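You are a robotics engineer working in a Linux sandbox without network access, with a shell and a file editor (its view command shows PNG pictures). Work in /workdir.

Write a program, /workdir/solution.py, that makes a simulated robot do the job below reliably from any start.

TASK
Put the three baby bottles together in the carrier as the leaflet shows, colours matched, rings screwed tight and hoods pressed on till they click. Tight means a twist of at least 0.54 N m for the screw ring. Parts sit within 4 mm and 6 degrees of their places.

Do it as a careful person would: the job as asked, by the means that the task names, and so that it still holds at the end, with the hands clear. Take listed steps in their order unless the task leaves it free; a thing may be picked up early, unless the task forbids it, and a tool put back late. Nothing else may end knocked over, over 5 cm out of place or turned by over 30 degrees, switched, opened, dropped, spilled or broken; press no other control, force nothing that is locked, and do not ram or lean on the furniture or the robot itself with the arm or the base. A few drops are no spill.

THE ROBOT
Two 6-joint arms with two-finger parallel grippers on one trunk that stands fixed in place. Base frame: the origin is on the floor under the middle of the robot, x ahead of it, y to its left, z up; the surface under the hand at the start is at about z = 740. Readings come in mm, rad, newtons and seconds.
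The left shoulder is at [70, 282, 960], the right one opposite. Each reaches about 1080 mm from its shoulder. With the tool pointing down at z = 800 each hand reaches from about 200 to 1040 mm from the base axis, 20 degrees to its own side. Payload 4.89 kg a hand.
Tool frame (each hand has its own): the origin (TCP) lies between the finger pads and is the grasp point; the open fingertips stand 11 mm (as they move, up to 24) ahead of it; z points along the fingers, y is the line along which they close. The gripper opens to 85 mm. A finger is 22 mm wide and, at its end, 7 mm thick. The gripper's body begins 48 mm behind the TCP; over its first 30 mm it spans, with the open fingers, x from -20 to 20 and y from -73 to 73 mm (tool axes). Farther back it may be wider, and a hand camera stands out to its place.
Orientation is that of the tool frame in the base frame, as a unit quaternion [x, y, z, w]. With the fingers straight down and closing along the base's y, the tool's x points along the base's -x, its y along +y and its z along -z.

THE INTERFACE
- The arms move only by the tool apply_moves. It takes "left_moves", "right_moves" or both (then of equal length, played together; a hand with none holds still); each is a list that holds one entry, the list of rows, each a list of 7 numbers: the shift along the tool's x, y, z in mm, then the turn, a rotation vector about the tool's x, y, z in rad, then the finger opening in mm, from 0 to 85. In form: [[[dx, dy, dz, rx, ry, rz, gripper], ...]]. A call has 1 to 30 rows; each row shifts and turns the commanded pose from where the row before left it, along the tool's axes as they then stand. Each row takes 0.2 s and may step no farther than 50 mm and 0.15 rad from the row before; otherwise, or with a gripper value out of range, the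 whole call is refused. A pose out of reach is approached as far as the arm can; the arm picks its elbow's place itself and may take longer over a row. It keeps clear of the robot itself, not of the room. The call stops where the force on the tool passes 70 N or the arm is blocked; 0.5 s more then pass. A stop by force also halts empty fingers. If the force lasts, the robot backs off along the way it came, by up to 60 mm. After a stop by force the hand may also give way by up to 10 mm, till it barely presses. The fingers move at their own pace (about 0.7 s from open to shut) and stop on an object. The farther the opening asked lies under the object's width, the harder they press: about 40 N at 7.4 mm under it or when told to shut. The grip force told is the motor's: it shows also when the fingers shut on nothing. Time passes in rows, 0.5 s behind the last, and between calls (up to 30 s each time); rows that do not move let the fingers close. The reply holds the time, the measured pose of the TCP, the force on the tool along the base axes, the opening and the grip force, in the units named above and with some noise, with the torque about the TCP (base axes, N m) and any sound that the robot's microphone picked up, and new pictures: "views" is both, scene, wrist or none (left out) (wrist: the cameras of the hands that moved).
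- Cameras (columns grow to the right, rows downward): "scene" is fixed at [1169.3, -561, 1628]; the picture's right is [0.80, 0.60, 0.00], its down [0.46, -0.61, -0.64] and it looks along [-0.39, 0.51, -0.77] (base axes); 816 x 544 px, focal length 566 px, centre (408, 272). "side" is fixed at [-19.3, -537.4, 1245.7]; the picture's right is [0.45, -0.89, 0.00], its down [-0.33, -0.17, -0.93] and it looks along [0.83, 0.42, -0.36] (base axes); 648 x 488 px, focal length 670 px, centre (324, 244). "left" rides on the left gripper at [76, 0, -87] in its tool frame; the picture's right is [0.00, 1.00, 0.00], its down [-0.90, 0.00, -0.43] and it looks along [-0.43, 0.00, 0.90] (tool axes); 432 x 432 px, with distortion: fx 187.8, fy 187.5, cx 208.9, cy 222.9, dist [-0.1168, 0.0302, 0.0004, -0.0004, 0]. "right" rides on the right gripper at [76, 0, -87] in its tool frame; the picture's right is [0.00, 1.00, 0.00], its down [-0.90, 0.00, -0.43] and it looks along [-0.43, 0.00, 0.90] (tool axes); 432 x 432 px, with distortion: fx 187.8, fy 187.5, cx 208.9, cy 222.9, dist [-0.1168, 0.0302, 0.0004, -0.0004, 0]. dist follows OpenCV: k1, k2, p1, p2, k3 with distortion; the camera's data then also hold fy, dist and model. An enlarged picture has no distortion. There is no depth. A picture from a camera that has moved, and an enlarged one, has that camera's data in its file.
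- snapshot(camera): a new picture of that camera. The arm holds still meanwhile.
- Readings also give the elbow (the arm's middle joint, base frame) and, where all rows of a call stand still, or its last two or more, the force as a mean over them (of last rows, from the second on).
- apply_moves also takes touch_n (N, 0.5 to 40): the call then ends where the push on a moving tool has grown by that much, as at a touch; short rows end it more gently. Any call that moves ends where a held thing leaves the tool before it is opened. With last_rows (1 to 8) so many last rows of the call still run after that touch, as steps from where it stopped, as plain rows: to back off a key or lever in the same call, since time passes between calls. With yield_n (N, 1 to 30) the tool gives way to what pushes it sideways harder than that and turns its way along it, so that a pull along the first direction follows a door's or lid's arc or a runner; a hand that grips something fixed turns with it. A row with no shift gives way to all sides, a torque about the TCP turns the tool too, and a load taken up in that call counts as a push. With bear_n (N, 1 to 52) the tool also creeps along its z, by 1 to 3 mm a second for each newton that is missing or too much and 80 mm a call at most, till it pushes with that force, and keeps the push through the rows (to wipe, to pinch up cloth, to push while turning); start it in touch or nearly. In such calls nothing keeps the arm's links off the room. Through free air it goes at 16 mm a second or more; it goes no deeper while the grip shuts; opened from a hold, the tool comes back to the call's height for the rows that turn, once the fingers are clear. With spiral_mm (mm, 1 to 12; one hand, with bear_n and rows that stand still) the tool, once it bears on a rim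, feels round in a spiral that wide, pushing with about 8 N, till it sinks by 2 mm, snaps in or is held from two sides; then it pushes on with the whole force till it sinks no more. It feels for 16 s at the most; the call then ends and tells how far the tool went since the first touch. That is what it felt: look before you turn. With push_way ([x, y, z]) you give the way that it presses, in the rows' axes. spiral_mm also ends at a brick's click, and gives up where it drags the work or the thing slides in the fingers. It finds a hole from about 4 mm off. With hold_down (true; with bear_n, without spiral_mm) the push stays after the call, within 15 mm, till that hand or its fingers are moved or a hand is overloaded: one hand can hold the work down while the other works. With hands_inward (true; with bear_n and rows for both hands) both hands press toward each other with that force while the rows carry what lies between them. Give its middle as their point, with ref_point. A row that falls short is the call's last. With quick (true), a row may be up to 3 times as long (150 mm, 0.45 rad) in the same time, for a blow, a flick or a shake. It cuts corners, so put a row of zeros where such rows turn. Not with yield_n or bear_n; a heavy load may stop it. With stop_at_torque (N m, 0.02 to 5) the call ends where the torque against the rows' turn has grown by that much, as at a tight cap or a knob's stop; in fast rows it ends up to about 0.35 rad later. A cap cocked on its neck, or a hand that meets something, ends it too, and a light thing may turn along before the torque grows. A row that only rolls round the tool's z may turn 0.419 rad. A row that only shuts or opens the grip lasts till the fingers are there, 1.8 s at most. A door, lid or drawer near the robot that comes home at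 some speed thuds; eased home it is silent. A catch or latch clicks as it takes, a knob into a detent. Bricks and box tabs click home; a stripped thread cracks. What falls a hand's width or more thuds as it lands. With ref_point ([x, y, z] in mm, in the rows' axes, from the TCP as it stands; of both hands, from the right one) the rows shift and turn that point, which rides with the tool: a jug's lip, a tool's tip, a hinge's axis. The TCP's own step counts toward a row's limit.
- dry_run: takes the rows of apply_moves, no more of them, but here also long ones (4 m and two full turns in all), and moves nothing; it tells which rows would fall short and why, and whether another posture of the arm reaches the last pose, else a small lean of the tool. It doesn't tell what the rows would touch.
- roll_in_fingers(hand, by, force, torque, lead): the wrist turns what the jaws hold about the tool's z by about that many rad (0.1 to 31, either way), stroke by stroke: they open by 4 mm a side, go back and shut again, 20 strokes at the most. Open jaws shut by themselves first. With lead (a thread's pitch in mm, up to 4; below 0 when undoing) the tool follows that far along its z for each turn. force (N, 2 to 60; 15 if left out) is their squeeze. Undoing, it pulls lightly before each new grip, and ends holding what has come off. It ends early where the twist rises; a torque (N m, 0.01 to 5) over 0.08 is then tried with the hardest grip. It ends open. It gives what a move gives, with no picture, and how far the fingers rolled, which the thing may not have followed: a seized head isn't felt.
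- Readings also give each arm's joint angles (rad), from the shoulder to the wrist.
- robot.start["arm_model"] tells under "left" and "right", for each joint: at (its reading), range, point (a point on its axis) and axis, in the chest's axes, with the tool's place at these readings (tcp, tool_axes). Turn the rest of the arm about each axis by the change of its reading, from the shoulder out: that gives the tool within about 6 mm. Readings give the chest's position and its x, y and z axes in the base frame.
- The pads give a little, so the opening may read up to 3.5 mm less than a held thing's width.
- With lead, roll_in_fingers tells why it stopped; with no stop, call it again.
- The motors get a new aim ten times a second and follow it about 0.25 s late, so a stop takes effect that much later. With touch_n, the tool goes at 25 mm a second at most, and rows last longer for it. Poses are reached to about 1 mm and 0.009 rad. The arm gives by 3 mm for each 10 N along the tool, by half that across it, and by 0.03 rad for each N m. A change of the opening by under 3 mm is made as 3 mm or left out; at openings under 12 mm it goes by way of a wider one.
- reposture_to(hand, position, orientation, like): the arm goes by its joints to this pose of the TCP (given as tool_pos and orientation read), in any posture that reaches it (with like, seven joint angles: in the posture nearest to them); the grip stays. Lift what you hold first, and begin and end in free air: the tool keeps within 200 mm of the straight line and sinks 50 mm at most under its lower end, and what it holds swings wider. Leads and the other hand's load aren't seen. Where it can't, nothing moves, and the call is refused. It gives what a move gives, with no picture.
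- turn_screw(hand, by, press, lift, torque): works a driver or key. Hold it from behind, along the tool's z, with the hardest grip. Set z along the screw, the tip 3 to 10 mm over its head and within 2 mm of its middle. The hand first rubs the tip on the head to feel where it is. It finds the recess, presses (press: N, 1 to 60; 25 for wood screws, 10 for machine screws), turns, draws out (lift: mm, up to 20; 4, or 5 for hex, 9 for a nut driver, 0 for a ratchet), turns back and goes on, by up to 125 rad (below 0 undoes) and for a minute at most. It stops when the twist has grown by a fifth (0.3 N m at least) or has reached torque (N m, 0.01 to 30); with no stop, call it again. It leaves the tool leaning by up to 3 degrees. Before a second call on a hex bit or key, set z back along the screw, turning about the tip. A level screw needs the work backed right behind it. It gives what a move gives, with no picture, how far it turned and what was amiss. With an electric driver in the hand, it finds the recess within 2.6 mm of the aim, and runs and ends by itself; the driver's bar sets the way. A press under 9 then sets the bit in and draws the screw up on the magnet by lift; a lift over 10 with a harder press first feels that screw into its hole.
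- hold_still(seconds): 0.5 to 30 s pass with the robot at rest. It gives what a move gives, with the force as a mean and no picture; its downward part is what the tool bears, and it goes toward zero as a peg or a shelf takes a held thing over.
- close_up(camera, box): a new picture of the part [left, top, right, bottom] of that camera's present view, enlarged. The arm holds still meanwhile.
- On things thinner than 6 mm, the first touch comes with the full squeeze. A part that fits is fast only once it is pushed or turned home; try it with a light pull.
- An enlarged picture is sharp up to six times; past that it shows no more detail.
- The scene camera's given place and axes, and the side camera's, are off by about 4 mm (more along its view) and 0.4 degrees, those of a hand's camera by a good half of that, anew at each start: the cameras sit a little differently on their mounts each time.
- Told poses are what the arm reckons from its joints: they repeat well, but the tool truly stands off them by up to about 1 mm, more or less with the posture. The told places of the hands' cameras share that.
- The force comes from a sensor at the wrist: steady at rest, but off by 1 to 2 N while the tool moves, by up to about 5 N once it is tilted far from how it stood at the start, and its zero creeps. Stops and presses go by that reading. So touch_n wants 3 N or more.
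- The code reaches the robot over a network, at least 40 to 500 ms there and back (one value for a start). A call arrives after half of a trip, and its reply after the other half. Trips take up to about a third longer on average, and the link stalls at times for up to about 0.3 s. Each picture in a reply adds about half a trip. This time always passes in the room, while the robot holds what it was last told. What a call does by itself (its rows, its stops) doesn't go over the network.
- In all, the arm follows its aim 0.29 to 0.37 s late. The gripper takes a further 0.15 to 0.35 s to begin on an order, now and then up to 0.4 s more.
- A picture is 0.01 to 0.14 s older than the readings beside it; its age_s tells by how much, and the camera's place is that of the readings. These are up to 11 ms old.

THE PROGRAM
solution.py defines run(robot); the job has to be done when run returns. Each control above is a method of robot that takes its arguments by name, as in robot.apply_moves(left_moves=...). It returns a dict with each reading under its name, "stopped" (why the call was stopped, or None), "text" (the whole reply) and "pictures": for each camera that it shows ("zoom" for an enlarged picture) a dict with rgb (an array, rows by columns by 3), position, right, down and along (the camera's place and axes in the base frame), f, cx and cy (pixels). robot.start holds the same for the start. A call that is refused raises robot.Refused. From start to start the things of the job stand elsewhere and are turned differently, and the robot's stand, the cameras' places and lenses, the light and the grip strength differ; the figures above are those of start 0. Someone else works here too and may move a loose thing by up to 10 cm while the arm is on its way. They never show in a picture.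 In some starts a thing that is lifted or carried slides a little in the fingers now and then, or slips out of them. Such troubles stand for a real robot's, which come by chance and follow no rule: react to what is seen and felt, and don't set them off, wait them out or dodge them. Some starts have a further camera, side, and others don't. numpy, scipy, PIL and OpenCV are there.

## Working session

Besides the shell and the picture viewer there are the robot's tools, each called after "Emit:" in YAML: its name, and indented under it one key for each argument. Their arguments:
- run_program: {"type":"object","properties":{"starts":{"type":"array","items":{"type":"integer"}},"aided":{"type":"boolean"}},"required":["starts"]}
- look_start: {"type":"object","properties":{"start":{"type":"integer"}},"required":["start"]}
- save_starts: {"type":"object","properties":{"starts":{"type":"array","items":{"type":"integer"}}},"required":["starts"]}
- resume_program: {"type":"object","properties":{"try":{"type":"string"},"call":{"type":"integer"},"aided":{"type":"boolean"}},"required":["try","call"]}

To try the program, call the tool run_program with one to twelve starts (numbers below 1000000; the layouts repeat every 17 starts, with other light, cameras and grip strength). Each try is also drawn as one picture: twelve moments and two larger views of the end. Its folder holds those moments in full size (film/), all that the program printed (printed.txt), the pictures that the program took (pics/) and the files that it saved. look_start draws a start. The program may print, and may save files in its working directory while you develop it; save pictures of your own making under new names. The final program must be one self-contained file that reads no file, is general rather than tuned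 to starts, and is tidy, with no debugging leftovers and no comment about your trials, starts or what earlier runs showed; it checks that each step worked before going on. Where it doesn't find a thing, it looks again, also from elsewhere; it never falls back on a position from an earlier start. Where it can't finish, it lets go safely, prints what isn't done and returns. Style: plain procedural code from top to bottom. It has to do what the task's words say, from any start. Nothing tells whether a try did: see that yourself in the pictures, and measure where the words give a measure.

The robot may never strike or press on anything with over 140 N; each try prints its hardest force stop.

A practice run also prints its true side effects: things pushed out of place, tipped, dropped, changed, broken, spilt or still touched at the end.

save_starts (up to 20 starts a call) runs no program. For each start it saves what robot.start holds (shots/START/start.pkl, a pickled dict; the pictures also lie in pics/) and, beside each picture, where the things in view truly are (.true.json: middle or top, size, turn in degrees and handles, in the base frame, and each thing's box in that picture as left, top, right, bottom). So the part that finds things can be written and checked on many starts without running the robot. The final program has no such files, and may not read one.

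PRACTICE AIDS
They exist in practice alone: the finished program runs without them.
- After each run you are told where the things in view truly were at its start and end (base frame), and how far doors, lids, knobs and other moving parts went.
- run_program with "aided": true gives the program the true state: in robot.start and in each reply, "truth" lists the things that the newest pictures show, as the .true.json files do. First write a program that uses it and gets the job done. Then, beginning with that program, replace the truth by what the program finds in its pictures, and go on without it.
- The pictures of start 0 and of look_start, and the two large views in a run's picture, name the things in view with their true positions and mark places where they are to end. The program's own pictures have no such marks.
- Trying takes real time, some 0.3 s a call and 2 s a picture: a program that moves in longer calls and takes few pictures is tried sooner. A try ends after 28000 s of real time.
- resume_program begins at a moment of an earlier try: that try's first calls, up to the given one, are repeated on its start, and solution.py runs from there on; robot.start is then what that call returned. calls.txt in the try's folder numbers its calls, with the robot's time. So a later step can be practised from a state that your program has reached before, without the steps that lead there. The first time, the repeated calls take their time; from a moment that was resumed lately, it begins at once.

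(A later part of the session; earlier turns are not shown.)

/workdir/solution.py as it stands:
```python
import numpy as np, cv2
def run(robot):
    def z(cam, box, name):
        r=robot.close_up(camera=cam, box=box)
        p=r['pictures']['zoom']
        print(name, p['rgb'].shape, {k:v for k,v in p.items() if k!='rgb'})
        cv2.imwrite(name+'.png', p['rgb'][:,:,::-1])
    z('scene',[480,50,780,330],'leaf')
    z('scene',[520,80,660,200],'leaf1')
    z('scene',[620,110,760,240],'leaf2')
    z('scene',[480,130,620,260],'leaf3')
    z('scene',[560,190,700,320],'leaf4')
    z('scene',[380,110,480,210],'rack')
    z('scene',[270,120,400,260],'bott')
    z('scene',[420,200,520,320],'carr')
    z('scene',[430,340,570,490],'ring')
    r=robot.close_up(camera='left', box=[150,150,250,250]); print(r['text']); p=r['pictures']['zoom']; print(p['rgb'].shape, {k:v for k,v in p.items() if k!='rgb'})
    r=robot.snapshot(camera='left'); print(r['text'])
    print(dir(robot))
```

```bash
cd /workdir; cat > dev/lib0.py <<'E'
import numpy as np, cv2, pickle, time
from scipy.spatial.transform import Rotation as Rot
S={}
def init(robot):
    S['robot']=robot; S['r']=robot.start; S['gap']={h:min(85,robot.start[h+'_finger_gap']) for h in('left','right')}; S['n']=0
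def note(r):
    S['r']=r; return r
def pose(h):
    r=S['r']; return np.array(r[h+'_tool_pos'],float), Rot.from_quat(r[h+'_orientation']).as_matrix()
def ori(head,tilt=0,roll=0):
    return (Rot.from_euler('ZY',[head,-tilt],degrees=True)).as_matrix()@np.diag([-1.,1,-1])@Rot.from_euler('z',roll,degrees=True).as_matrix()
def rows_to(p0,R0,p1,R1,gap,step=40,turn=0.14):
    rv=Rot.from_matrix(R0.T@R1).as_rotvec()
    n=max(1,int(np.ceil(max(np.linalg.norm(p1-p0)/step,np.linalg.norm(rv)/turn))))
    rows=[];R=R0
    for i in range(n):
        rows.append([*map(float,R.T@((p1-p0)/n)),*map(float,rv/n),float(gap)])
        R=R@Rot.from_rotvec(rv/n).as_matrix()
    return rows
def show(h,tag=''):
    r=S['r'];p,R=pose(h)
    print(f"[{S['robot']._n}] {tag} t={r['clock']} {h} p={p} zt={np.round(R[:,2],3)} F={r[h+'_force']} T={r[h+'_ft_torque']} gap={r[h+'_finger_gap']} gf={r[h+'_grasp_force']} j={r[h+'_joint angles']} stop={r['stopped']}")
    extra=[l for l in r['text'].split('\n') if not l.startswith(('left_','right_','clock','chest'))]
    if extra: print('    ',extra)
def go(h,p,R=None,gap=None,step=40,turn=0.14,wait=1,tag='',**kw):
    p0,R0=pose(h)
    if R is None:R=R0
    if gap is not None:S['gap'][h]=gap
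    rows=rows_to(p0,R0,np.array(p,float),R,S['gap'][h],step,turn)+[[0,0,0,0,0,0,float(S['gap'][h])]]*wait
    while rows:
        r=note(S['robot'].apply_moves(**{h+'_moves':[rows[:30]]},**kw)); rows=rows[30:]
        if r['stopped']:break
    show(h,tag+' go '+str(np.round(p,1)))
    return r
def grip(h,gap,n=3,**kw):
    S['gap'][h]=gap
    r=note(S['robot'].apply_moves(**{h+'_moves':[[[0,0,0,0,0,0,float(gap)]]*n]},**kw)); show(h,'grip %g'%gap); return r
def proj(c,P):
    P=np.atleast_2d(P)-c['position']
    x=P@c['right']/(P@c['along']);y=P@c['down']/(P@c['along'])
    if 'dist' in c:
        k1,k2,p1,p2,k3=c['dist'];r2=x*x+y*y;g=1+k1*r2+k2*r2*r2
        x,y=x*g+2*p1*x*y+p2*(r2+2*x*x),y*g+p1*(r2+2*y*y)+2*p2*x*y
    return np.c_[c['cx']+c['f']*x,c['cy']+c.get('fy',c['f'])*y]
def zoom(cam,P,half,name):
    if cam in('left','right'):
        p,R=pose(cam); c0=S['robot'].start['pictures'][cam]
        c=dict(c0,position=p+R@[76,0,-87],right=R@[0,1,0],down=R@[-.902,0,-.431],along=R@[-.431,0,.902])
    else: c=S['robot'].start['pictures'][cam]
    u,v=proj(c,np.array(P,float))[0]; w=half*c['f']/np.linalg.norm(np.array(P)-c['position'])
    H,W=c['rgb'].shape[:2]
    r=S['robot'].close_up(camera=cam,box=[int(max(0,u-w)),int(max(0,v-w)),int(min(W,u+w)),int(min(H,v+w))])
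    z=r['pictures']['zoom']; cv2.imwrite(name+'.png',z['rgb'][:,:,::-1]); pickle.dump(z,open(name+'.pkl','wb')); return z
def things(name,r=None):
    t=(r or S['robot'].start)['truth']
    if isinstance(t,dict): t=t.get('things',t)
    return [x for x in t if name in x['name']]
E
cat > dev/e1.py <<'E'
def run(robot):
    init(robot)
    print(type(robot.start['truth']), str(robot.start['truth'])[:600])
    h='left'
    p,R=pose(h)
    # reference of rows
    go(h,p+[0,0,-20]); go(h,pose(h)[0]); go(h,pose(h)[0]);
    print(robot.dry_run(left_moves=[rows_to(*pose(h),np.array([1000,280,850.]),ori(0),85,step=4000,turn=6)])['text'])
    print(robot.dry_run(left_moves=[rows_to(*pose(h),np.array([1000,280,850.]),ori(0,30),85,step=4000,turn=6)])['text'])
    print(robot.dry_run(left_moves=[rows_to(*pose(h),np.array([1000,280,850.]),ori(0,30,170),85,step=4000,turn=6)])['text'])
    # low side views
    go(h,[600,180,900],ori(0,20))
    go(h,[600,140,850],ori(0,35))
    zoom(h,[669,98,759],35,'teat')
    zoom(h,[839,140,790],70,'bottle')
    go(h,[600,140,920],ori(0,35))
    go(h,[900,130,900],ori(10,35))
    zoom(h,[1031,171,820],45,'tube')
    r=robot.snapshot(camera=h)
    go(h,[700,300,1000],ori(0,0))
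    h='right'
    go(h,[680,-264,830],ori(0,35))
    zoom(h,[721,-264,750],40,'ring')
    zoom(h,[801,-290,763],40,'hood')
    for n in('scene','side'):
        zoom(n,pose(h)[0]+[-50,0,60],200,'hand_'+n)
    go(h,[680,-264,900],ori(0,0))
    # carrier: finger in the well
    c=np.array([850,-61.]);a=np.radians(-110);u=np.array([np.cos(a),np.sin(a)])
    w=c+88*u
    go(h,[*w,900],ori(0,0),gap=20)
    zoom(h,[*w,774],50,'well')
    go(h,[*w,790],ori(0,0))
    go(h,[*w,750],ori(0,0),touch_n=5)
    go(h,[*w,780],ori(0,0))
    go(h,[w[0]-45,w[1],780],ori(0,0),touch_n=25)
    go(h,[*w,780],ori(0,0),touch_n=25)
    go(h,[*w,900],ori(0,0))
E
cat dev/lib0.py dev/e1.py > solution.py
```

```text
(no output)
```

Emit:
run_program:
  starts: [0]
  aided: true

```text
start 0: the program ran to its end; ended at 46 s after 29 calls; force stops 0; side effects: none; picture: runs/003_start0/film.png
truly, at the start (base frame, mm): bottle carrier middle [850.0, -61.0, 757.0], turned -110.0 degrees; vented bottle middle [796.0, 217.0, 790.0], turned -83.0 degrees; vent tube middle [971.0, 286.0, 795.0], turned -62.0 degrees; latex teat middle [748.0, 320.0, 759.0], turned -62.0 degrees; vented bottle middle [839.0, 140.0, 790.0], turned -94.0 degrees; vent tube middle [1001.0, 229.0, 795.0], turned -62.0 degrees; latex teat middle [711.0, 238.0, 759.0], turned -105.0 degrees; vented bottle middle [875.0, 277.0, 790.0], turned -95.0 degrees; vent tube middle [1031.0, 171.0, 795.0], turned -62.0 degrees; latex teat middle [669.0, 98.0, 759.0], turned -78.0 degrees; screw ring middle [783.0, -469.0, 750.0], turned -55.0 degrees; bottle hood middle [801.0, -290.0, 763.0], turned -79.0 degrees; screw ring middle [721.0, -264.0, 750.0], turned -82.0 degrees; bottle hood middle [903.0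, -376.0, 763.0], turned -84.0 degrees; screw ring middle [747.0, -376.0, 750.0], turned -87.0 degrees; bottle hood middle [883.0, -272.0, 763.0], turned -64.0 degrees
truly, at the end (base frame, mm): bottle carrier middle [823.0, -56.0, 757.0], turned -101.0 degrees; vented bottle middle [796.0, 217.0, 790.0], turned -83.0 degrees; vent tube middle [971.0, 286.0, 795.0], turned -62.0 degrees; latex teat middle [748.0, 320.0, 759.0], turned -62.0 degrees; vented bottle middle [839.0, 140.0, 790.0], turned -94.0 degrees; vent tube middle [1001.0, 229.0, 795.0], turned -62.0 degrees; latex teat middle [711.0, 238.0, 759.0], turned -105.0 degrees; vented bottle middle [875.0, 277.0, 790.0], turned -95.0 degrees; vent tube middle [1031.0, 171.0, 795.0], turned -62.0 degrees; latex teat middle [669.0, 98.0, 759.0], turned -78.0 degrees; screw ring middle [783.0, -469.0, 750.0], turned -55.0 degrees; bottle hood middle [801.0, -290.0, 763.0], turned -79.0 degrees; screw ring middle [721.0, -264.0, 750.0], turned -82.0 degrees; bottle hood middle [903.0, -376.0, 763.0], turned -84.0 degrees; screw ring middle [747.0, -376.0, 750.0], turned -87.0 degrees; bottle hood middle [883.0, -272.0, 763.0], turned -64.0 degrees
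, -0.02] gap=85.2 gf=0.0 j=[0.037, 0.456, 0.0, 1.648, 2.107, 1.571, 0.035] stop=None
     ["right joints allow a turn about the tool's z of: [2.967, -2.967]"]
[23]  go [ 819.9 -143.7  900. ] t=31.2 right p=[ 819.8 -143.6  899.4] zt=[-0.004 -0.004 -1.   ] F=[-0.3, 0.1, -0.5] T=[-0.03, -0.06, -0.01] gap=19.6 gf=0.0 j=[0.183, 0.848, 0.0, 0.977, 1.822, 1.574, 0.182] stop=None
     ["right joints allow a turn about the tool's z of: [2.793, -3.142]"]
[25]  go [ 819.9 -143.7  790. ] t=33.9 right p=[ 819.2 -142.9  790.4] zt=[ 0.002  0.002 -1.   ] F=[-3.3, -0.2, 0.1] T=[-0.01, -0.07, -0.03] gap=19.2 gf=0.1 j=[0.183, 0.951, 0.0, 1.082, 2.035, 1.569, 0.19] stop=None
     ["right joints allow a turn about the tool's z of: [2.793, -3.142]"]
[26]  go [ 819.9 -143.7  750. ] t=36.2 right p=[ 821.1 -144.2  770.2] zt=[ 0.004  0.002 -1.   ] F=[-0.5, 0.2, 1.7] T=[-0.04, -0.04, 0.0] gap=19.6 gf=0.1 j=[0.182, 0.977, 0.0, 1.086, 2.066, 1.571, 0.182] stop=stopped in row 2 (right hand): the force on the tool changed by as much as was asked; the commanded pose now lies on the row's line, as far along as the tool got
     ["right joints allow a turn about the tool's z of: [2.793, -3.142]", "stopped in row 2 (right hand): the force on the tool changed by as much as was asked; the commanded pose now lies on the row's line, as far along as the tool got"]
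[27]  go [ 819.9 -143.7  780. ] t=37.7 right p=[ 820.  -143.1  780.2] zt=[ 0.004  0.    -1.   ] F=[0.4, -1.6, -0.6] T=[-0.01, 0.03, -0.05] gap=19.2 gf=0.1 j=[0.183, 0.963, 0.0, 1.087, 2.054, 1.571, 0.183] stop=None
     ["right joints allow a turn about the tool's z of: [2.793, -3.142]"]
[28]  go [ 774.9 -143.7  780. ] t=40.9 right p=[ 775.6 -143.6  780.6] zt=[-0.004  0.004 -1.   ] F=[1.9, 1.1, 1.2] T=[0.03, -0.03, -0.03] gap=19.2 gf=0.0 j=[0.192, 0.871, 0.0, 1.267, 2.135, 1.566, 0.192] stop=None
     ["right joints allow a turn about the tool's z of: [2.793, -3.142]"]
[29]  go [ 819.9 -143.7  780. ] t=44.0 right p=[ 819.1 -144.6  779. ] zt=[-0.004 -0.006 -1.   ] F=[-1.2, -1.8, -0.2] T=[-0.01, 0.01, -0.05] gap=19.2 gf=0.0 j=[0.183, 0.965, 0.0, 1.084, 2.046, 1.574, 0.183] stop=None
     ["right joints allow a turn about the tool's z of: [2.793, -3.142]"]
[30]  go [ 819.9 -143.7  900. ] t=46.1 right p=[ 819.9 -143.9  900.2] zt=[ 0.004  0.008 -1.   ] F=[-0.1, 0.6, -0.9] T=[-0.09, -0.02, -0.02] gap=19.6 gf=0.0 j=[0.18, 0.843, 0.0, 0.99, 1.836, 1.562, 0.18] stop=None
     ["right joints allow a turn about the tool's z of: [2.793, -3.142]"]
```

```bash
cd /workdir/runs/003_start0; grep -v "joints allow" printed.txt | cut -c1-420 | head -30; python3 -c "
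import cv2,numpy as np,glob,os
f=lambda n: cv2.resize(cv2.imread(n+'.png'),(500,500))
cv2.imwrite('/workdir/dev/a.png',np.vstack([np.hstack([f('teat'),f('bottle'),f('tube')]),np.hstack([f('ring'),f('hood'),f('well')]),np.hstack([cv2.resize(cv2.imread(n+'.png'),(750,520)) for n in ('hand_scene','hand_side')])]))
"
```

```text
<class 'list'> [{'name': 'bottle carrier', 'centre': [850.0, -61.0, 757.0], 'size': [270.0, 84.0, 34.0], 'yaw': -110.0, 'tilt': 0, 'foot_top_z': [740.0, 774.0]}, {'name': 'vented bottle', 'centre': [796.0, 217.0, 790.0], 'size': [52.0, 52.0, 100.0], 'yaw': -83.0, 'tilt': 0, 'foot_top_z': [740.0, 840.0]}, {'name': 'vent tube', 'centre': [971.0, 286.0, 795.0], 'size': [35.0, 35.0, 88.0], 'yaw': -62.0, 'tilt': 0, 'foot_
[2]  go [673.9 327.5 979.7] t=1.3 left p=[673.8 328.  980.2] zt=[ 0.  0. -1.] F=[0.3, -0.1, 0.4] T=[0.01, 0.04, 0.02] gap=85.2 gf=0.0 j=[-0.068, 0.335, 0.0, 1.599, 1.936, 1.571, -0.07] stop=None
[3]  go [673.8 328.  980.2] t=2.8 left p=[673.7 328.  980.2] zt=[ 0.  0. -1.] F=[0.4, 0.1, 0.2] T=[0.0, 0.05, 0.01] gap=85.2 gf=0.0 j=[-0.068, 0.335, 0.0, 1.599, 1.934, 1.571, -0.07] stop=None
[4]  go [673.7 328.  980.2] t=4.3 left p=[673.7 328.  980.2] zt=[ 0.  0. -1.] F=[0.3, -0.1, 0.6] T=[0.01, 0.03, 0.02] gap=85.2 gf=0.0 j=[-0.068, 0.335, 0.0, 1.599, 1.934, 1.571, -0.07] stop=None
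left hand would fall short: row 1 (row 1: joint 3 at its end (1 is at the shoulder); short by 38.0 mm and 0.0 rad; no clear posture reaches the last pose from here; it does with the tool turned by [0.0, -0.524, 0.0] rad about the base axes)
every row is in reach
every row is in reach
[8]  go [600 180 900] t=8.3 left p=[600.2 180.  899.5] zt=[ 0.343  0.004 -0.939] F=[1.1, 0.7, 0.2] T=[-0.09, 0.14, 0.01] gap=85.2 gf=0.0 j=[0.222, 0.295, 0.0, 2.046, 2.681, 1.649, 0.211] stop=None
[9]  go [600 140 850] t=10.1 left p=[600.2 140.3 850.3] zt=[ 0.576 -0.003 -0.817] F=[1.7, -0.8, -0.2] T=[0.09, 0.16, 0.12] gap=85.2 gf=0.1 j=[0.33, 0.483, 0.0, 2.155, 3.227, 1.756, 0.278] stop=None
[12]  go [600 140 920] t=13.4 left p=[599.4 139.3 920. ] zt=[ 0.569  0.    -0.823] F=[1.5, -0.1, 0.3] T=[0.02, 0.16, 0.05] gap=85.2 gf=0.0 j=[0.332, 0.321, 0.0, 2.119, 3.021, 1.758, 0.271] stop=None
[13]  go [900 130 900] t=16.4 left p=[900.4 130.4 899.8] zt=[ 0.567  0.097 -0.818] F=[1.7, 0.3, -0.8] T=[-0.04, 0.1, 0.04] gap=85.2 gf=0.1 j=[0.244, 0.883, 0.0, 1.182, 2.639, 1.803, 0.349] stop=None
[16]  go [ 700  300 1000] t=20.8 left p=[ 699.6  299.7 1001.2] zt=[ 0.002  0.    -1.   ] F=[0.9, -0.3, 0.3] T=[0.05, 0.13, 0.0] gap=85.2 gf=0.1 j=[-0.021, 0.387, 0.0, 1.47, 1.859, 1.571, -0.021] stop=None
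[17]  go [ 680 -264  830] t=23.4 right p=[ 679.7 -264.4  829.7] zt=[ 0.572  0.001 -0.82 ] F=[1.1, -0.9, -0.9] T=[0.11, 0.04, 0.08] gap=85.2 gf=0.1 j=[0.045, 0.562, 0.0, 2.105, 3.276, 1.597, 0.033] stop=None
[22]  go [ 680 -264  900] t=28.9 right p=[ 679.8 -263.8  900.4] zt=[ 0.002  0.    -1.   ] F=[0.0, 0.0, 0.0] T=[0.0, -0.01, -0.02] gap=85.2 gf=0.0 j=[0.037, 0.456, 0.0, 1.648, 2.107, 1.571, 0.035] stop=None
[23]  go [ 819.9 -143.7  900. ] t=31.2 right p=[ 819.8 -143.6  899.4] zt=[-0.004 -0.004 -1.   ] F=[-0.3, 0.1, -0.5] T=[-0.03, -0.06, -0.01] gap=19.6 gf=0.0 j=[0.183, 0.848, 0.0, 0.977, 1.822, 1.574, 0.182] stop=None
[25]  go [ 819.9 -143.7  790. ] t=33.9 right p=[ 819.2 -142.9  790.4] zt=[ 0.002  0.002 -1.   ] F=[-3.3, -0.2, 0.1] T=[-0.01, -0.07, -0.03] gap=19.2 gf=0.1 j=[0.183, 0.951, 0.0, 1.082, 2.035, 1.569, 0.19] stop=None
[26]  go [ 819.9 -143.7  750. ] t=36.2 right p=[ 821.1 -144.2  770.2] zt=[ 0.004  0.002 -1.   ] F=[-0.5, 0.2, 1.7] T=[-0.04, -0.04, 0.0] gap=19.6 gf=0.1 j=[0.182, 0.977, 0.0, 1.086, 2.066, 1.571, 0.182] stop=stopped in row 2 (right hand): the force on the tool changed by as much as was asked; the commanded pose now lies on the row's line, as far along as the tool got
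[27]  go [ 819.9 -143.7  780. ] t=37.7 right p=[ 820.  -143.1  780.2] zt=[ 0.004  0.    -1.   ] F=[0.4, -1.6, -0.6] T=[-0.01, 0.03, -0.05] gap=19.2 gf=0.1 j=[0.183, 0.963, 0.0, 1.087, 2.054, 1.571, 0.183] stop=None
[28]  go [ 774.9 -143.7  780. ] t=40.9 right p=[ 775.6 -143.6  780.6] zt=[-0.004  0.004 -1.   ] F=[1.9, 1.1, 1.2] T=[0.03, -0.03, -0.03] gap=19.2 gf=0.0 j=[0.192, 0.871, 0.0, 1.267, 2.135, 1.566, 0.192] stop=None
[29]  go [ 819.9 -143.7  780. ] t=44.0 right p=[ 819.1 -144.6  779. ] zt=[-0.004 -0.006 -1.   ] F=[-1.2, -1.8, -0.2] T=[-0.01, 0.01, -0.05] gap=19.2 gf=0.0 j=[0.183, 0.965, 0.0, 1.084, 2.046, 1.574, 0.183] stop=None
[30]  go [ 819.9 -143.7  900. ] t=46.1 right p=[ 819.9 -143.9  900.2] zt=[ 0.004  0.008 -1.   ] F=[-0.1, 0.6, -0.9] T=[-0.09, -0.02, -0.02] gap=19.6 gf=0.0 j=[0.18, 0.843, 0.0, 0.99, 1.836, 1.562, 0.18] stop=None
```

View /workdir/dev/a.png

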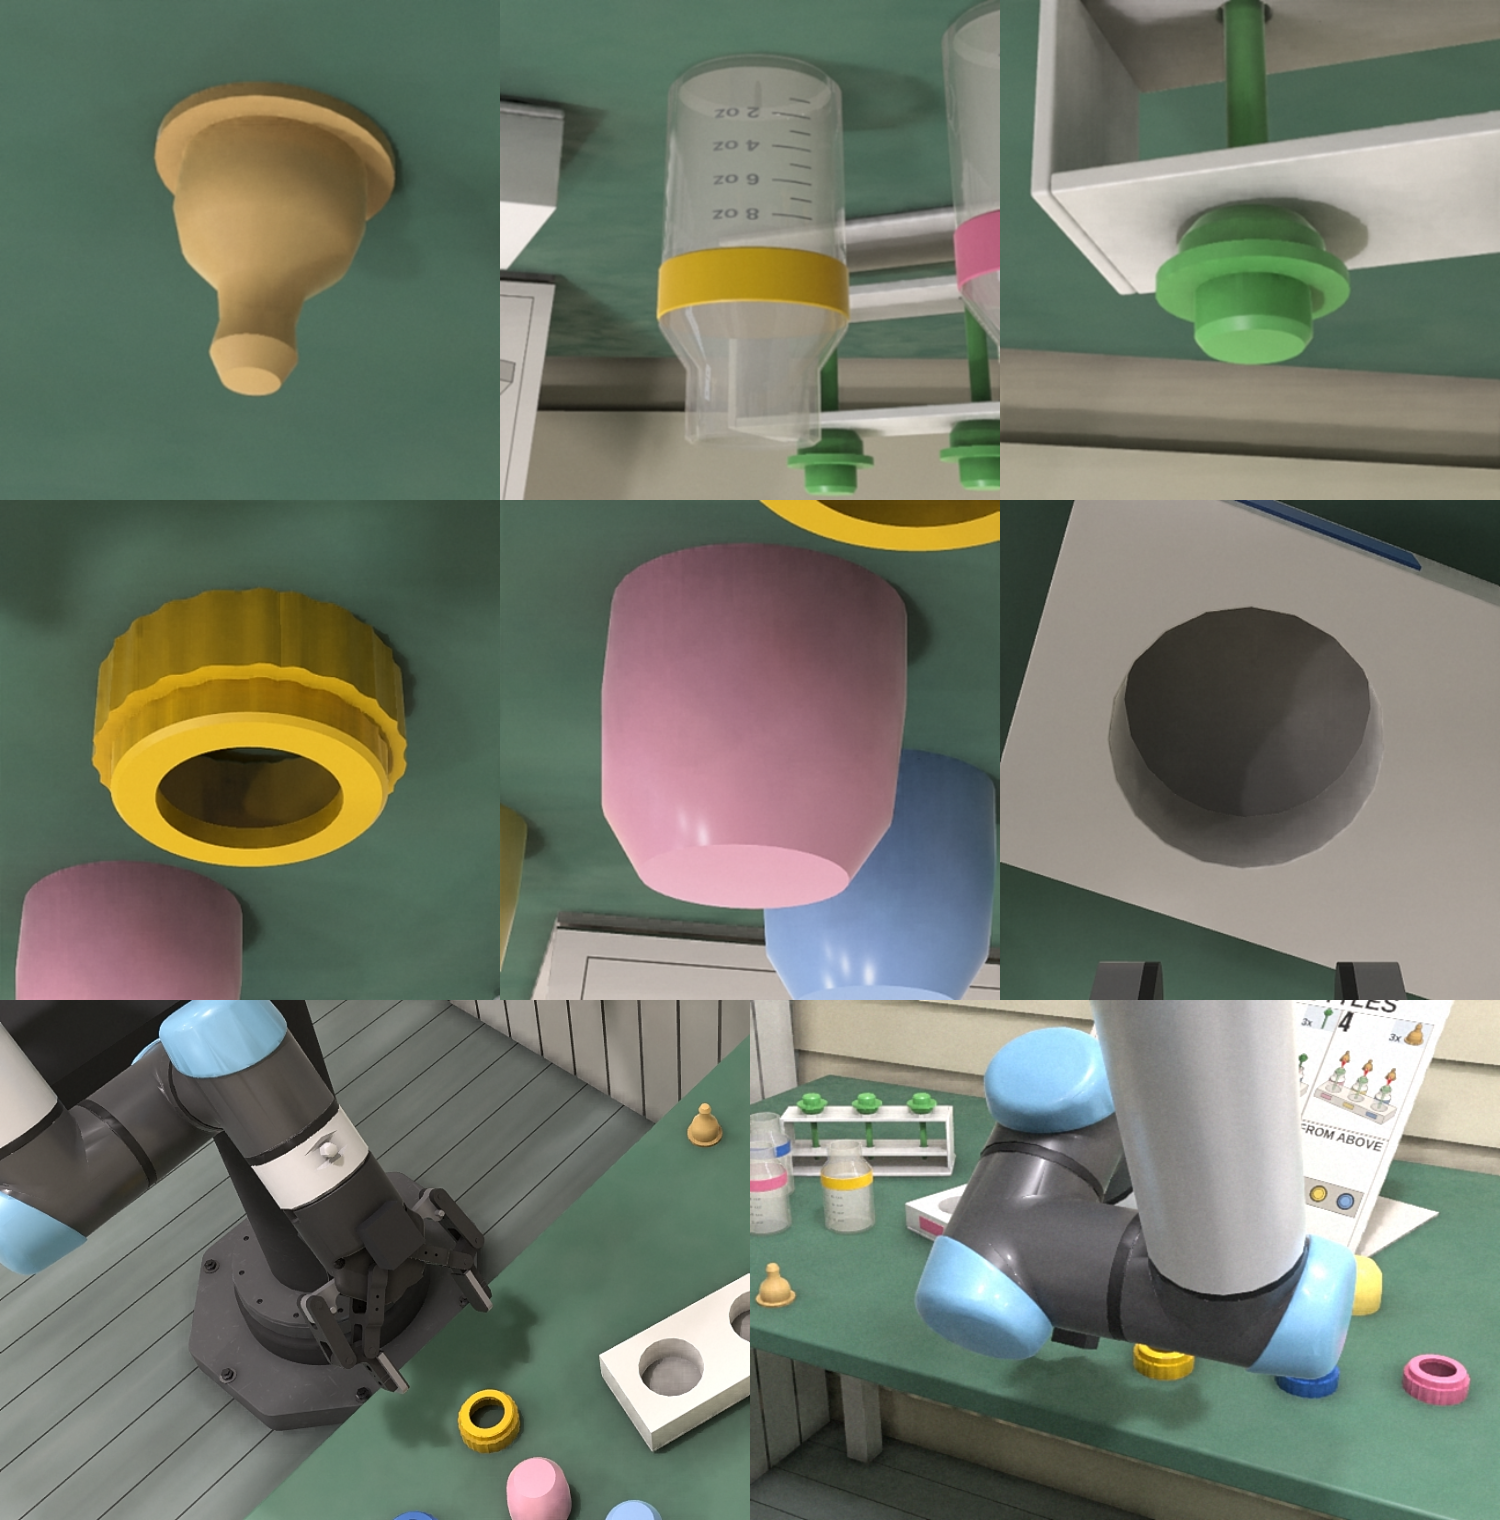

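```bash
cd /workdir; cat > dev/geo.py <<'E'
import pickle, numpy as np, cv2, sys
sys.path.insert(0,'dev')
from lib0 import proj
def ray(c,uv):
    uv=np.atleast_2d(uv).astype(float)
    d=c['along']+((uv[:,0]-c['cx'])/c['f'])[:,None]*c['right']+((uv[:,1]-c['cy'])/c['f'])[:,None]*c['down']
    return d/np.linalg.norm(d,axis=1)[:,None]
def ortho(c,ctr,zs,ys,ppm=8):
    # resample on the vertical plane through the axis that faces the camera
    v=np.array(ctr)-c['position'][:2]; v/=np.linalg.norm(v); s=np.array([v[1],-v[0]])
    Y,Z=np.meshgrid(np.arange(-ys,ys,1/ppm),np.arange(zs[1],zs[0],-1/ppm))
    P=np.c_[ctr[0]+Y.ravel()*s[0],ctr[1]+Y.ravel()*s[1],Z.ravel()]
    uv=proj(c,P).astype(np.float32).reshape(*Y.shape,2)
    im=cv2.remap(c['rgb'],uv[...,0],uv[...,1],1)
    return im
if __name__=='__main__':
    c=pickle.load(open('runs/003_start0/well.pkl','rb'))
    k=432/500
    pts=np.array([[248,107],[110,235],[385,240],[247,367],[160,340],[345,335]])*k
    d=ray(c,pts);P=c['position']+d*((774-c['position'][2])/d[:,2])[:,None]
    A=np.c_[2*P[:,:2],np.ones(len(P))];x=np.linalg.lstsq(A,(P[:,:2]**2).sum(1),rcond=None)[0];print('well',x[:2],np.sqrt(x[2]+x[0]**2+x[1]**2))
    import json
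    c={k:np.array(v) for k,v in json.load(open('runs/002_start2/pics/008_zoom.json')).items()}
    pts=np.array([[333,99],[386,226],[446,371],[211,51],[407,34],[597,438],[359,462]])
    d=ray(c,pts);P=c['position']+d*((774-c['position'][2])/d[:,2])[:,None];print(P, np.linalg.norm(np.diff(P,axis=0),axis=1))
E
python3 dev/geo.py
```

```text
well [ 818.20326318 -145.00465894] 27.65796028969338
[[ 924.0485035    18.21018853  774.        ]
 [ 905.79962916  -70.36627664  774.        ]
 [ 887.45161567 -158.54209404  774.        ]
 [ 892.15203884   70.07559374  774.        ]
 [ 973.88964307   53.21334209  774.        ]
 [ 919.10678153 -210.46432101  774.        ]
 [ 837.83033548 -192.90291329  774.        ]] [ 90.43678233  90.06455669 228.66600347  83.45880108 269.30850699
  83.15205184]
```

```bash
cd /workdir; python3 - <<'E'
s=open('dev/lib0.py').read()
s=s.replace("""('left_','right_','clock','chest'))]""","""('left_','right_','clock','chest','left joints','right joints','stopped in'))]""")
s=s.replace("""stop={r['stopped']}")""","""stop={str(r['stopped'])[:70]}")""").replace(""" j={r[h+'_joint angles']}""","")
s+='''
def tell(*names):
    r=S['robot'].snapshot(camera='scene')
    for n in names:
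        print('   TRUTH',[(t['name'].split()[-1],t['centre'],t['yaw'],t['tilt'],t['foot_top_z']) for t in things(n,r)])
    return r
'''
open('dev/lib0.py','w').write(s)
E
cat > dev/e2.py <<'E'
def run(robot):
    init(robot)
    h='left'; W=np.array([850,-61.])
    R=ori(-25,25)
    b=np.array([839,140.])
    go(h,[*b,920],R,gap=60)
    go(h,[*b,838],R)
    grip(h,25)
    go(h,[*b,900],R)
    zoom(h,pose(h)[0]-[0,0,20],70,'b_held')
    go(h,[*W,900],R)
    zoom(h,pose(h)[0]-[0,0,60],70,'b_over')
    go(h,[*W,880],R)
    go(h,[*W,830],R,touch_n=6)
    grip(h,60)
    go(h,[*W,930],R)
    tell('bottle')
    # vent
    v=np.array([971,286.]); R=ori(-5,30)
    go(h,[*v,930],R,gap=45)
    t=R[:,2]
    go(h,np.array([*v,836])-t*14,R)
    zoom('side',[*v,836],60,'v_side')
    grip(h,10)
    zoom(h,[*v,836],60,'v_held')
    off=pose(h)[0]-[*v,836]
    go(h,np.array([*v,945])+off,R)
    R2=ori(-25,30); off=R2@R.T@off; R=R2
    go(h,np.array([*W,945])+off,R)
    go(h,np.array([*W,875])+off,R)
    go(h,np.array([*W,845])+off,R,touch_n=5)
    zoom('side',[*W,836],60,'v_set')
    grip(h,45)
    go(h,[*W,930],R)
    tell('tube','vented')
    # teat
    v=np.array([669,98.]); R=ori(-25,25); t=R[:,2]
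    go(h,[*v,930],R,gap=50)
    go(h,np.array([*v,756])-t*16,R)
    grip(h,22)
    grip(h,18)
    zoom(h,[*v,756],60,'t_held')
    off=pose(h)[0]-[*v,740]
    go(h,np.array([*v,900])+off,R)
    go(h,np.array([*W,900])+off,R)
    go(h,np.array([*W,870])+off,R)
    go(h,np.array([*W,840])+off,R,touch_n=5)
    zoom('side',[*W,850],60,'t_set')
    grip(h,50)
    go(h,[*W,960],R)
    tell('tube','vented','teat')
    go(h,[700,250,1000],ori(0))
    h='right'
    v=np.array([721,-264.]); R=ori(0)
    go(h,[*v,900],R,gap=70)
    go(h,[*v,762],R)
    grip(h,40)
    zoom(h,[*v,750],60,'r_held')
    go(h,[*v,930],R)
    go(h,[*W,930],R)
    go(h,[*W,875],R)
    go(h,[*W,845],R,touch_n=6)
    zoom('side',[*W,850],60,'r_set')
    tell('ring','vented','teat')
E
cat dev/lib0.py dev/e2.py > solution.py
cat > dev/mk.py <<'E'
import sys,cv2,numpy as np
d=sys.argv[1]; names=sys.argv[2:]; cols=3 if len(names)!=4 else 2; H=400
ims=[]
for n in names:
    im=cv2.imread(f'{d}/{n}.png'); h,w=im.shape[:2]; k=min(H/h,500/w); im=cv2.resize(im,None,fx=k,fy=k,interpolation=cv2.INTER_AREA)
    c=np.zeros((H,500,3),np.uint8); c[:im.shape[0],:im.shape[1]]=im; cv2.putText(c,n[-24:],(4,16),0,.55,(0,255,255),1); ims.append(c)
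cols=min(cols,len(ims))
while len(ims)%cols: ims.append(ims[0]*0)
cv2.imwrite('/workdir/dev/a.png',np.vstack([np.hstack(ims[i:i+cols]) for i in range(0,len(ims),cols)]))
E
```

```text
(no output)
```

Emit:
run_program:
  starts: [0]
  aided: true

```text
start 0: the program ran to its end; ended at 91 s after 49 calls; force stops 1, the hardest at 70 N; side effects: bp feeder is still touched; picture: runs/004_start0/film.png
truly, at the start (base frame, mm): bottle carrier middle [850.0, -61.0, 757.0], turned -110.0 degrees; vented bottle middle [796.0, 217.0, 790.0], turned -83.0 degrees; vent tube middle [971.0, 286.0, 795.0], turned -62.0 degrees; latex teat middle [748.0, 320.0, 759.0], turned -62.0 degrees; vented bottle middle [839.0, 140.0, 790.0], turned -94.0 degrees; vent tube middle [1001.0, 229.0, 795.0], turned -62.0 degrees; latex teat middle [711.0, 238.0, 759.0], turned -105.0 degrees; vented bottle middle [875.0, 277.0, 790.0], turned -95.0 degrees; vent tube middle [1031.0, 171.0, 795.0], turned -62.0 degrees; latex teat middle [669.0, 98.0, 759.0], turned -78.0 degrees; screw ring middle [783.0, -469.0, 750.0], turned -55.0 degrees; bottle hood middle [801.0, -290.0, 763.0], turned -79.0 degrees; screw ring middle [721.0, -264.0, 750.0], turned -82.0 degrees; bottle hood middle [903.0, -376.0, 763.0], turned -84.0 degrees; screw ring middle [747.0, -376.0, 750.0], turned -87.0 degrees; bottle hood middle [883.0, -272.0, 763.0], turned -64.0 degrees
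truly, at the end (base frame, mm): bottle carrier middle [850.0, -61.0, 757.0], turned -110.0 degrees; vented bottle middle [796.0, 217.0, 790.0], turned -83.0 degrees; vent tube middle [850.0, -60.0, 815.0], turned -82.0 degrees; latex teat middle [748.0, 320.0, 759.0], turned -62.0 degrees; vented bottle middle [851.0, -61.0, 796.0], turned -94.0 degrees; vent tube middle [1001.0, 229.0, 795.0], turned -62.0 degrees; latex teat middle [711.0, 238.0, 759.0], turned -105.0 degrees; vented bottle middle [875.0, 277.0, 790.0], turned -95.0 degrees; vent tube middle [1031.0, 171.0, 795.0], turned -62.0 degrees; latex teat middle [850.0, -60.0, 868.0], turned -79.0 degrees; screw ring middle [783.0, -469.0, 750.0], turned -55.0 degrees; bottle hood middle [801.0, -290.0, 763.0], turned -79.0 degrees; screw ring middle [692.0, -357.0, 750.0], turned -77.0 degrees; bottle hood middle [903.0, -376.0, 763.0], turned -84.0 degrees; screw ring middle [747.0, -376.0, 750.0], turned -87.0 degrees; bottle hood middle [883.0, -272.0, 763.0], turned -64.0 degrees
6.0, 217.0, 790.0], -83.0, 0, [740.0, 840.0]), ('bottle', [851.0, -60.0, 796.0], -94.0, 0, [746.0, 846.0]), ('bottle', [875.0, 277.0, 790.0], -95.0, 0, [740.0, 840.0])]
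   TRUTH [('teat', [748.0, 320.0, 759.0], -62.0, 0, [740.0, 779.0]), ('teat', [711.0, 238.0, 759.0], -105.0, 0, [740.0, 779.0]), ('teat', [850.0, -60.0, 868.0], -79.0, 0, [849.0, 888.0])]
[40]  go [ 700  250 1000] t=72.4 left p=[699.1 250.3 999.3] zt=[ 0.008 -0.004 -1.   ] F=[1.2, 0.0, 0.3] T=[0.01, 0.16, -0.01] gap=50.1 gf=0.0 stop=None
[41]  go [ 721. -264.  900.] t=74.6 right p=[ 721.  -264.1  899.5] zt=[ 0.002 -0.    -1.   ] F=[0.4, -0.1, -0.5] T=[0.01, 0.04, -0.02] gap=70.5 gf=0.1 stop=None
[42]  go [ 721. -264.  762.] t=76.7 right p=[ 720.4 -264.9  775.9] zt=[-0.006 -0.006 -1.   ] F=[-0.5, -0.6, 0.7] T=[0.09, -0.06, -0.01] gap=70.5 gf=0.0 stop=stopped in row 5 (right hand): the force on the tool passed its limit 
     ['stops so far: 1, the hardest at 70 N']
[43] grip 40 t=79.0 right p=[ 720.6 -264.8  776.1] zt=[-0.006 -0.006 -1.   ] F=[-0.5, -0.2, 0.3] T=[0.02, -0.08, -0.02] gap=40.0 gf=0.0 stop=None
     ['stops so far: 1, the hardest at 70 N']
[45]  go [ 721. -264.  930.] t=82.1 right p=[ 720.5 -264.7  930.7] zt=[ 0.  0. -1.] F=[0.6, -0.4, -0.6] T=[0.05, 0.08, -0.02] gap=40.4 gf=0.1 stop=None
     ['stops so far: 1, the hardest at 70 N']
[46]  go [850. -61. 930.] t=84.8 right p=[849.  -60.3 929.7] zt=[-0.002 -0.    -1.   ] F=[0.3, -0.6, 0.2] T=[0.06, 0.05, 0.0] gap=40.4 gf=0.0 stop=None
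     ['stops so far: 1, the hardest at 70 N']
[47]  go [850. -61. 875.] t=86.6 right p=[849.6 -61.6 875.8] zt=[ 0.004  0.006 -1.   ] F=[0.4, 0.4, 0.7] T=[-0.07, 0.06, 0.0] gap=40.4 gf=0.0 stop=None
     ['stops so far: 1, the hardest at 70 N']
[48]  go [850. -61. 845.] t=89.2 right p=[850.6 -60.5 846.7] zt=[-0.002  0.002 -1.   ] F=[-0.1, 0.6, 3.1] T=[0.07, 0.02, 0.01] gap=40.4 gf=0.8 stop=None
     ['stops so far: 1, the hardest at 70 N']
   TRUTH [('ring', [783.0, -469.0, 750.0], -55.0, 0, [740.0, 761.0]), ('ring', [692.0, -357.0, 750.0], -77.0, 0, [740.0, 761.0]), ('ring', [747.0, -376.0, 750.0], -87.0, 0, [740.0, 761.0])]
   TRUTH [('bottle', [796.0, 217.0, 790.0], -83.0, 0, [740.0, 840.0]), ('bottle', [851.0, -61.0, 796.0], -94.0, 0, [746.0, 846.0]), ('bottle', [875.0, 277.0, 790.0], -95.0, 0, [740.0, 840.0])]
   TRUTH [('teat', [748.0, 320.0, 759.0], -62.0, 0, [740.0, 779.0]), ('teat', [711.0, 238.0, 759.0], -105.0, 0, [740.0, 779.0]), ('teat', [850.0, -60.0, 868.0], -79.0, 0, [849.0, 888.0])]
```

```bash
cd /workdir; head -36 runs/004_start0/printed.txt | cut -c1-330; python3 dev/mk.py runs/004_start0 b_held b_over v_side v_held v_set t_held t_set r_held r_set
```

```text
[2]  go [839. 140. 920.] t=2.5 left p=[839.  140.3 920.1] zt=[ 0.381 -0.179 -0.907] F=[0.5, 0.1, -0.3] T=[0.0, 0.02, 0.02] gap=60.5 gf=0.0 stop=None
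[3]  go [839. 140. 838.] t=4.5 left p=[839.  140.6 837.8] zt=[ 0.386 -0.177 -0.905] F=[1.1, -0.5, -0.3] T=[0.07, 0.09, 0.06] gap=60.5 gf=0.0 stop=None
[4] grip 25 t=6.8 left p=[840.2 140.8 845.9] zt=[ 0.389 -0.181 -0.903] F=[0.7, 0.7, 12.0] T=[-0.13, 0.13, 0.01] gap=35.6 gf=36.5 stop=None
[5]  go [839. 140. 900.] t=8.5 left p=[838.  139.6 892.1] zt=[ 0.382 -0.174 -0.908] F=[0.7, -0.2, -1.2] T=[0.04, 0.01, 0.02] gap=35.6 gf=36.0 stop=None
[7]  go [850. -61. 900.] t=11.8 left p=[849.9 -61.2 899.5] zt=[ 0.382 -0.174 -0.908] F=[0.7, -0.2, -0.7] T=[0.03, 0.06, 0.03] gap=35.2 gf=35.8 stop=None
[9]  go [850. -61. 880.] t=14.1 left p=[850.2 -61.5 880.3] zt=[ 0.385 -0.184 -0.904] F=[0.3, -0.6, -1.3] T=[0.06, -0.05, 0.06] gap=35.2 gf=36.3 stop=None
[10]  go [850. -61. 830.] t=16.7 left p=[850.  -60.8 851.9] zt=[ 0.385 -0.184 -0.904] F=[1.2, -0.5, 0.7] T=[0.07, 0.05, 0.04] gap=35.2 gf=36.0 stop=stopped in row 2 (left hand): the force on the tool changed by as much
[11] grip 60 t=19.1 left p=[850.  -60.9 852. ] zt=[ 0.38  -0.178 -0.908] F=[1.3, -0.6, -0.6] T=[0.07, 0.09, 0.04] gap=60.5 gf=0.0 stop=None
[12]  go [850. -61. 930.] t=20.9 left p=[849.7 -60.7 929.4] zt=[ 0.386 -0.181 -0.905] F=[0.8, -0.2, -0.2] T=[0.03, 0.05, 0.02] gap=60.5 gf=0.0 stop=None
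   TRUTH [('carrier', [850.0, -61.0, 757.0], -110.0, 0, [740.0, 774.0]), ('bottle', [796.0, 217.0, 790.0], -83.0, 0, [740.0, 840.0]), ('bottle', [850.0, -60.0, 796.0], -95.0, 0, [746.0, 846.0]), ('bottle', [875.0, 277.0, 790.0], -95.0, 0, [740.0, 840.0]), ('hood', [801.0, -290.0, 763.0], -79.0, 0, [740.0, 786.0]), ('hood', [903.
[14]  go [971. 286. 930.] t=25.0 left p=[971.4 286.5 930.3] zt=[ 0.496 -0.04  -0.868] F=[1.1, -0.2, -0.2] T=[0.02, 0.06, 0.07] gap=45.2 gf=0.0 stop=None
[15]  go [964.  286.6 848.1] t=26.9 left p=[964.7 286.2 848.1] zt=[ 0.5   -0.05  -0.865] F=[0.6, 0.2, -0.6] T=[-0.01, 0.0, 0.02] gap=45.2 gf=0.1 stop=None
[17] grip 10 t=29.9 left p=[964.7 286.3 848.4] zt=[ 0.5   -0.05  -0.865] F=[0.5, 0.3, -0.3] T=[-0.02, 0.0, 0.03] gap=34.5 gf=40.0 stop=None
[19]  go [964.7 286.3 957.4] t=32.8 left p=[964.  285.9 956.8] zt=[ 0.494 -0.04  -0.869] F=[1.6, 0.1, -1.0] T=[-0.01, 0.09, 0.02] gap=34.5 gf=39.9 stop=None
[20]  go [844.2 -58.6 957.4] t=36.1 left p=[844.2 -59.3 957.3] zt=[ 0.452 -0.213 -0.866] F=[1.4, -0.2, -0.2] T=[0.04, 0.13, 0.0] gap=34.5 gf=40.2 stop=None
[21]  go [844.2 -58.6 887.4] t=37.8 left p=[844.8 -58.  887. ] zt=[ 0.452 -0.213 -0.866] F=[0.7, 0.0, -0.7] T=[-0.01, 0.01, 0.03] gap=34.5 gf=39.5 stop=None
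[22]  go [844.2 -58.6 857.4] t=40.1 left p=[844.6 -58.7 870.3] zt=[ 0.457 -0.205 -0.866] F=[0.1, 0.5, 0.1] T=[-0.1, -0.04, 0.0] gap=34.5 gf=39.3 stop=stopped in row 1 (left hand): the force on the tool changed by as much
[24] grip 45 t=43.1 left p=[844.8 -58.4 870.8] zt=[ 0.459 -0.207 -0.864] F=[0.3, 0.6, -0.2] T=[-0.06, -0.02, 0.0] gap=45.2 gf=0.0 stop=None
[25]  go [850. -61. 930.] t=44.9 left p=[849.5 -60.3 929.5] zt=[ 0.452 -0.213 -0.866] F=[0.6, 0.1, -0.3] T=[0.0, 0.0, 0.0] gap=45.2 gf=0.0 stop=None
   TRUTH [('tube', [851.0, -60.0, 815.0], -82.0, 0, [771.0, 859.0]), ('tube', [1001.0, 229.0, 795.0], -62.0, 0, [751.0, 839.0]), ('tube', [1031.0, 171.0, 795.0], -62.0, 0, [751.0, 839.0])]
   TRUTH [('bottle', [796.0, 217.0, 790.0], -83.0, 0, [740.0, 840.0]), ('bottle', [850.0, -59.0, 796.0], -94.0, 0, [746.0, 846.0]), ('bottle', [875.0, 277.0, 790.0], -95.0, 0, [740.0, 840.0])]
[27]  go [669.  98. 930.] t=48.4 left p=[669.1  97.2 929.9] zt=[ 0.384 -0.178 -0.906] F=[0.2, -0.9, 0.2] T=[0.13, -0.01, 0.06] gap=50.1 gf=0.0 stop=None
[28]  go [662.9 100.9 770.5] t=50.5 left p=[662.3 101.5 770.7] zt=[ 0.382 -0.181 -0.906] F=[0.5, -0.9, -0.5] T=[0.11, 0.03, 0.08] gap=50.1 gf=0.1 stop=None
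[29] grip 22 t=52.6 left p=[662.4 101.6 771. ] zt=[ 0.38  -0.182 -0.907] F=[0.7, -0.5, 0.0] T=[0.1, 0.01, 0.05] gap=23.1 gf=3.7 stop=None
[30] grip 18 t=54.7 left p=[662.4 101.6 771. ] zt=[ 0.38  -0.182 -0.907] F=[0.7, -0.5, -0.6] T=[0.06, 0.03, 0.05] gap=20.4 gf=11.2 stop=None
[32]  go [662.4 101.6 931. ] t=57.6 left p=[661.7 101.  931. ] zt=[ 0.387 -0.176 -0.905] F=[1.5, -1.4, -0.6] T=[0.19, 0.13, 0.07] gap=20.4 gf=11.1 stop=None
[33]  go [843.4 -57.4 931. ] t=60.3 left p=[844.4 -56.7 930.4] zt=[ 0.382 -0.181 -0.906] F=[1.0, 0.1, -0.6] T=[-0.01, 0.08, 0.0] gap=20.4 gf=11.6 stop=None
[34]  go [843.4 -57.4 901. ] t=61.9 left p=[843.5 -57.  901.5] zt=[ 0.382 -0.181 -0.906] F=[0.7, -0.6, -0.5] T=[0.08, 0.03, 0.05] gap=20.4 gf=11.3 stop=None
[35]  go [843.4 -57.4 871. ] t=63.9 left p=[844.2 -57.6 889.6] zt=[ 0.382 -0.181 -0.906] F=[0.7, 0.1, 1.1] T=[0.05, 0.09, 0.02] gap=20.4 gf=11.4 stop=stopped in row 1 (left hand): the force on the tool changed by as much
[37] grip 50 t=66.8 left p=[844.1 -57.6 889.6] zt=[ 0.382 -0.181 -0.906] F=[0.8, 0.1, 0.4] T=[0.02, 0.08, 0.02] gap=50.1 gf=0.0 stop=None
[38]  go [850. -61. 960.] t=68.5 left p=[849.4 -61.4 960.2] zt=[ 0.378 -0.174 -0.909] F=[0.7, -0.5, -0.8] T=[0.07, 0.02, 0.04] gap=50.1 gf=0.0 stop=None
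   TRUTH [('tube', [850.0, -60.0, 815.0], -82.0, 0, [771.0, 859.0]), ('tube', [1001.0, 229.0, 795.0], -62.0, 0, [751.0, 839.0]), ('tube', [1031.0, 171.0, 795.0], -62.0, 0, [751.0, 839.0])]
   TRUTH [('bottle', [796.0, 217.0, 790.0], -83.0, 0, [740.0, 840.0]), ('bottle', [851.0, -60.0, 796.0], -94.0, 0, [746.0, 846.0]), ('bottle', [875.0, 277.0, 790.0], -95.0, 0, [740.0, 840.0])]
   TRUTH [('teat', [748.0, 320.0, 759.0], -62.0, 0, [740.0, 779.0]), ('teat', [711.0, 238.0, 759.0], -105.0, 0, [740.0, 779.0]), ('teat', [850.0, -60.0, 868.0], -79.0, 0, [849.0, 888.0])]
[40]  go [ 700  250 1000] t=72.4 left p=[699.1 250.3 999.3] zt=[ 0.008 -0.004 -1.   ] F=[1.2, 0.0, 0.3] T=[0.01, 0.16, -0.01] gap=50.1 gf=0.0 stop=None
[41]  go [ 721. -264.  900.] t=74.6 right p=[ 721.  -264.1  899.5] zt=[ 0.002 -0.    -1.   ] F=[0.4, -0.1, -0.5] T=[0.01, 0.04, -0.02] gap=70.5 gf=0.1 stop=None
```

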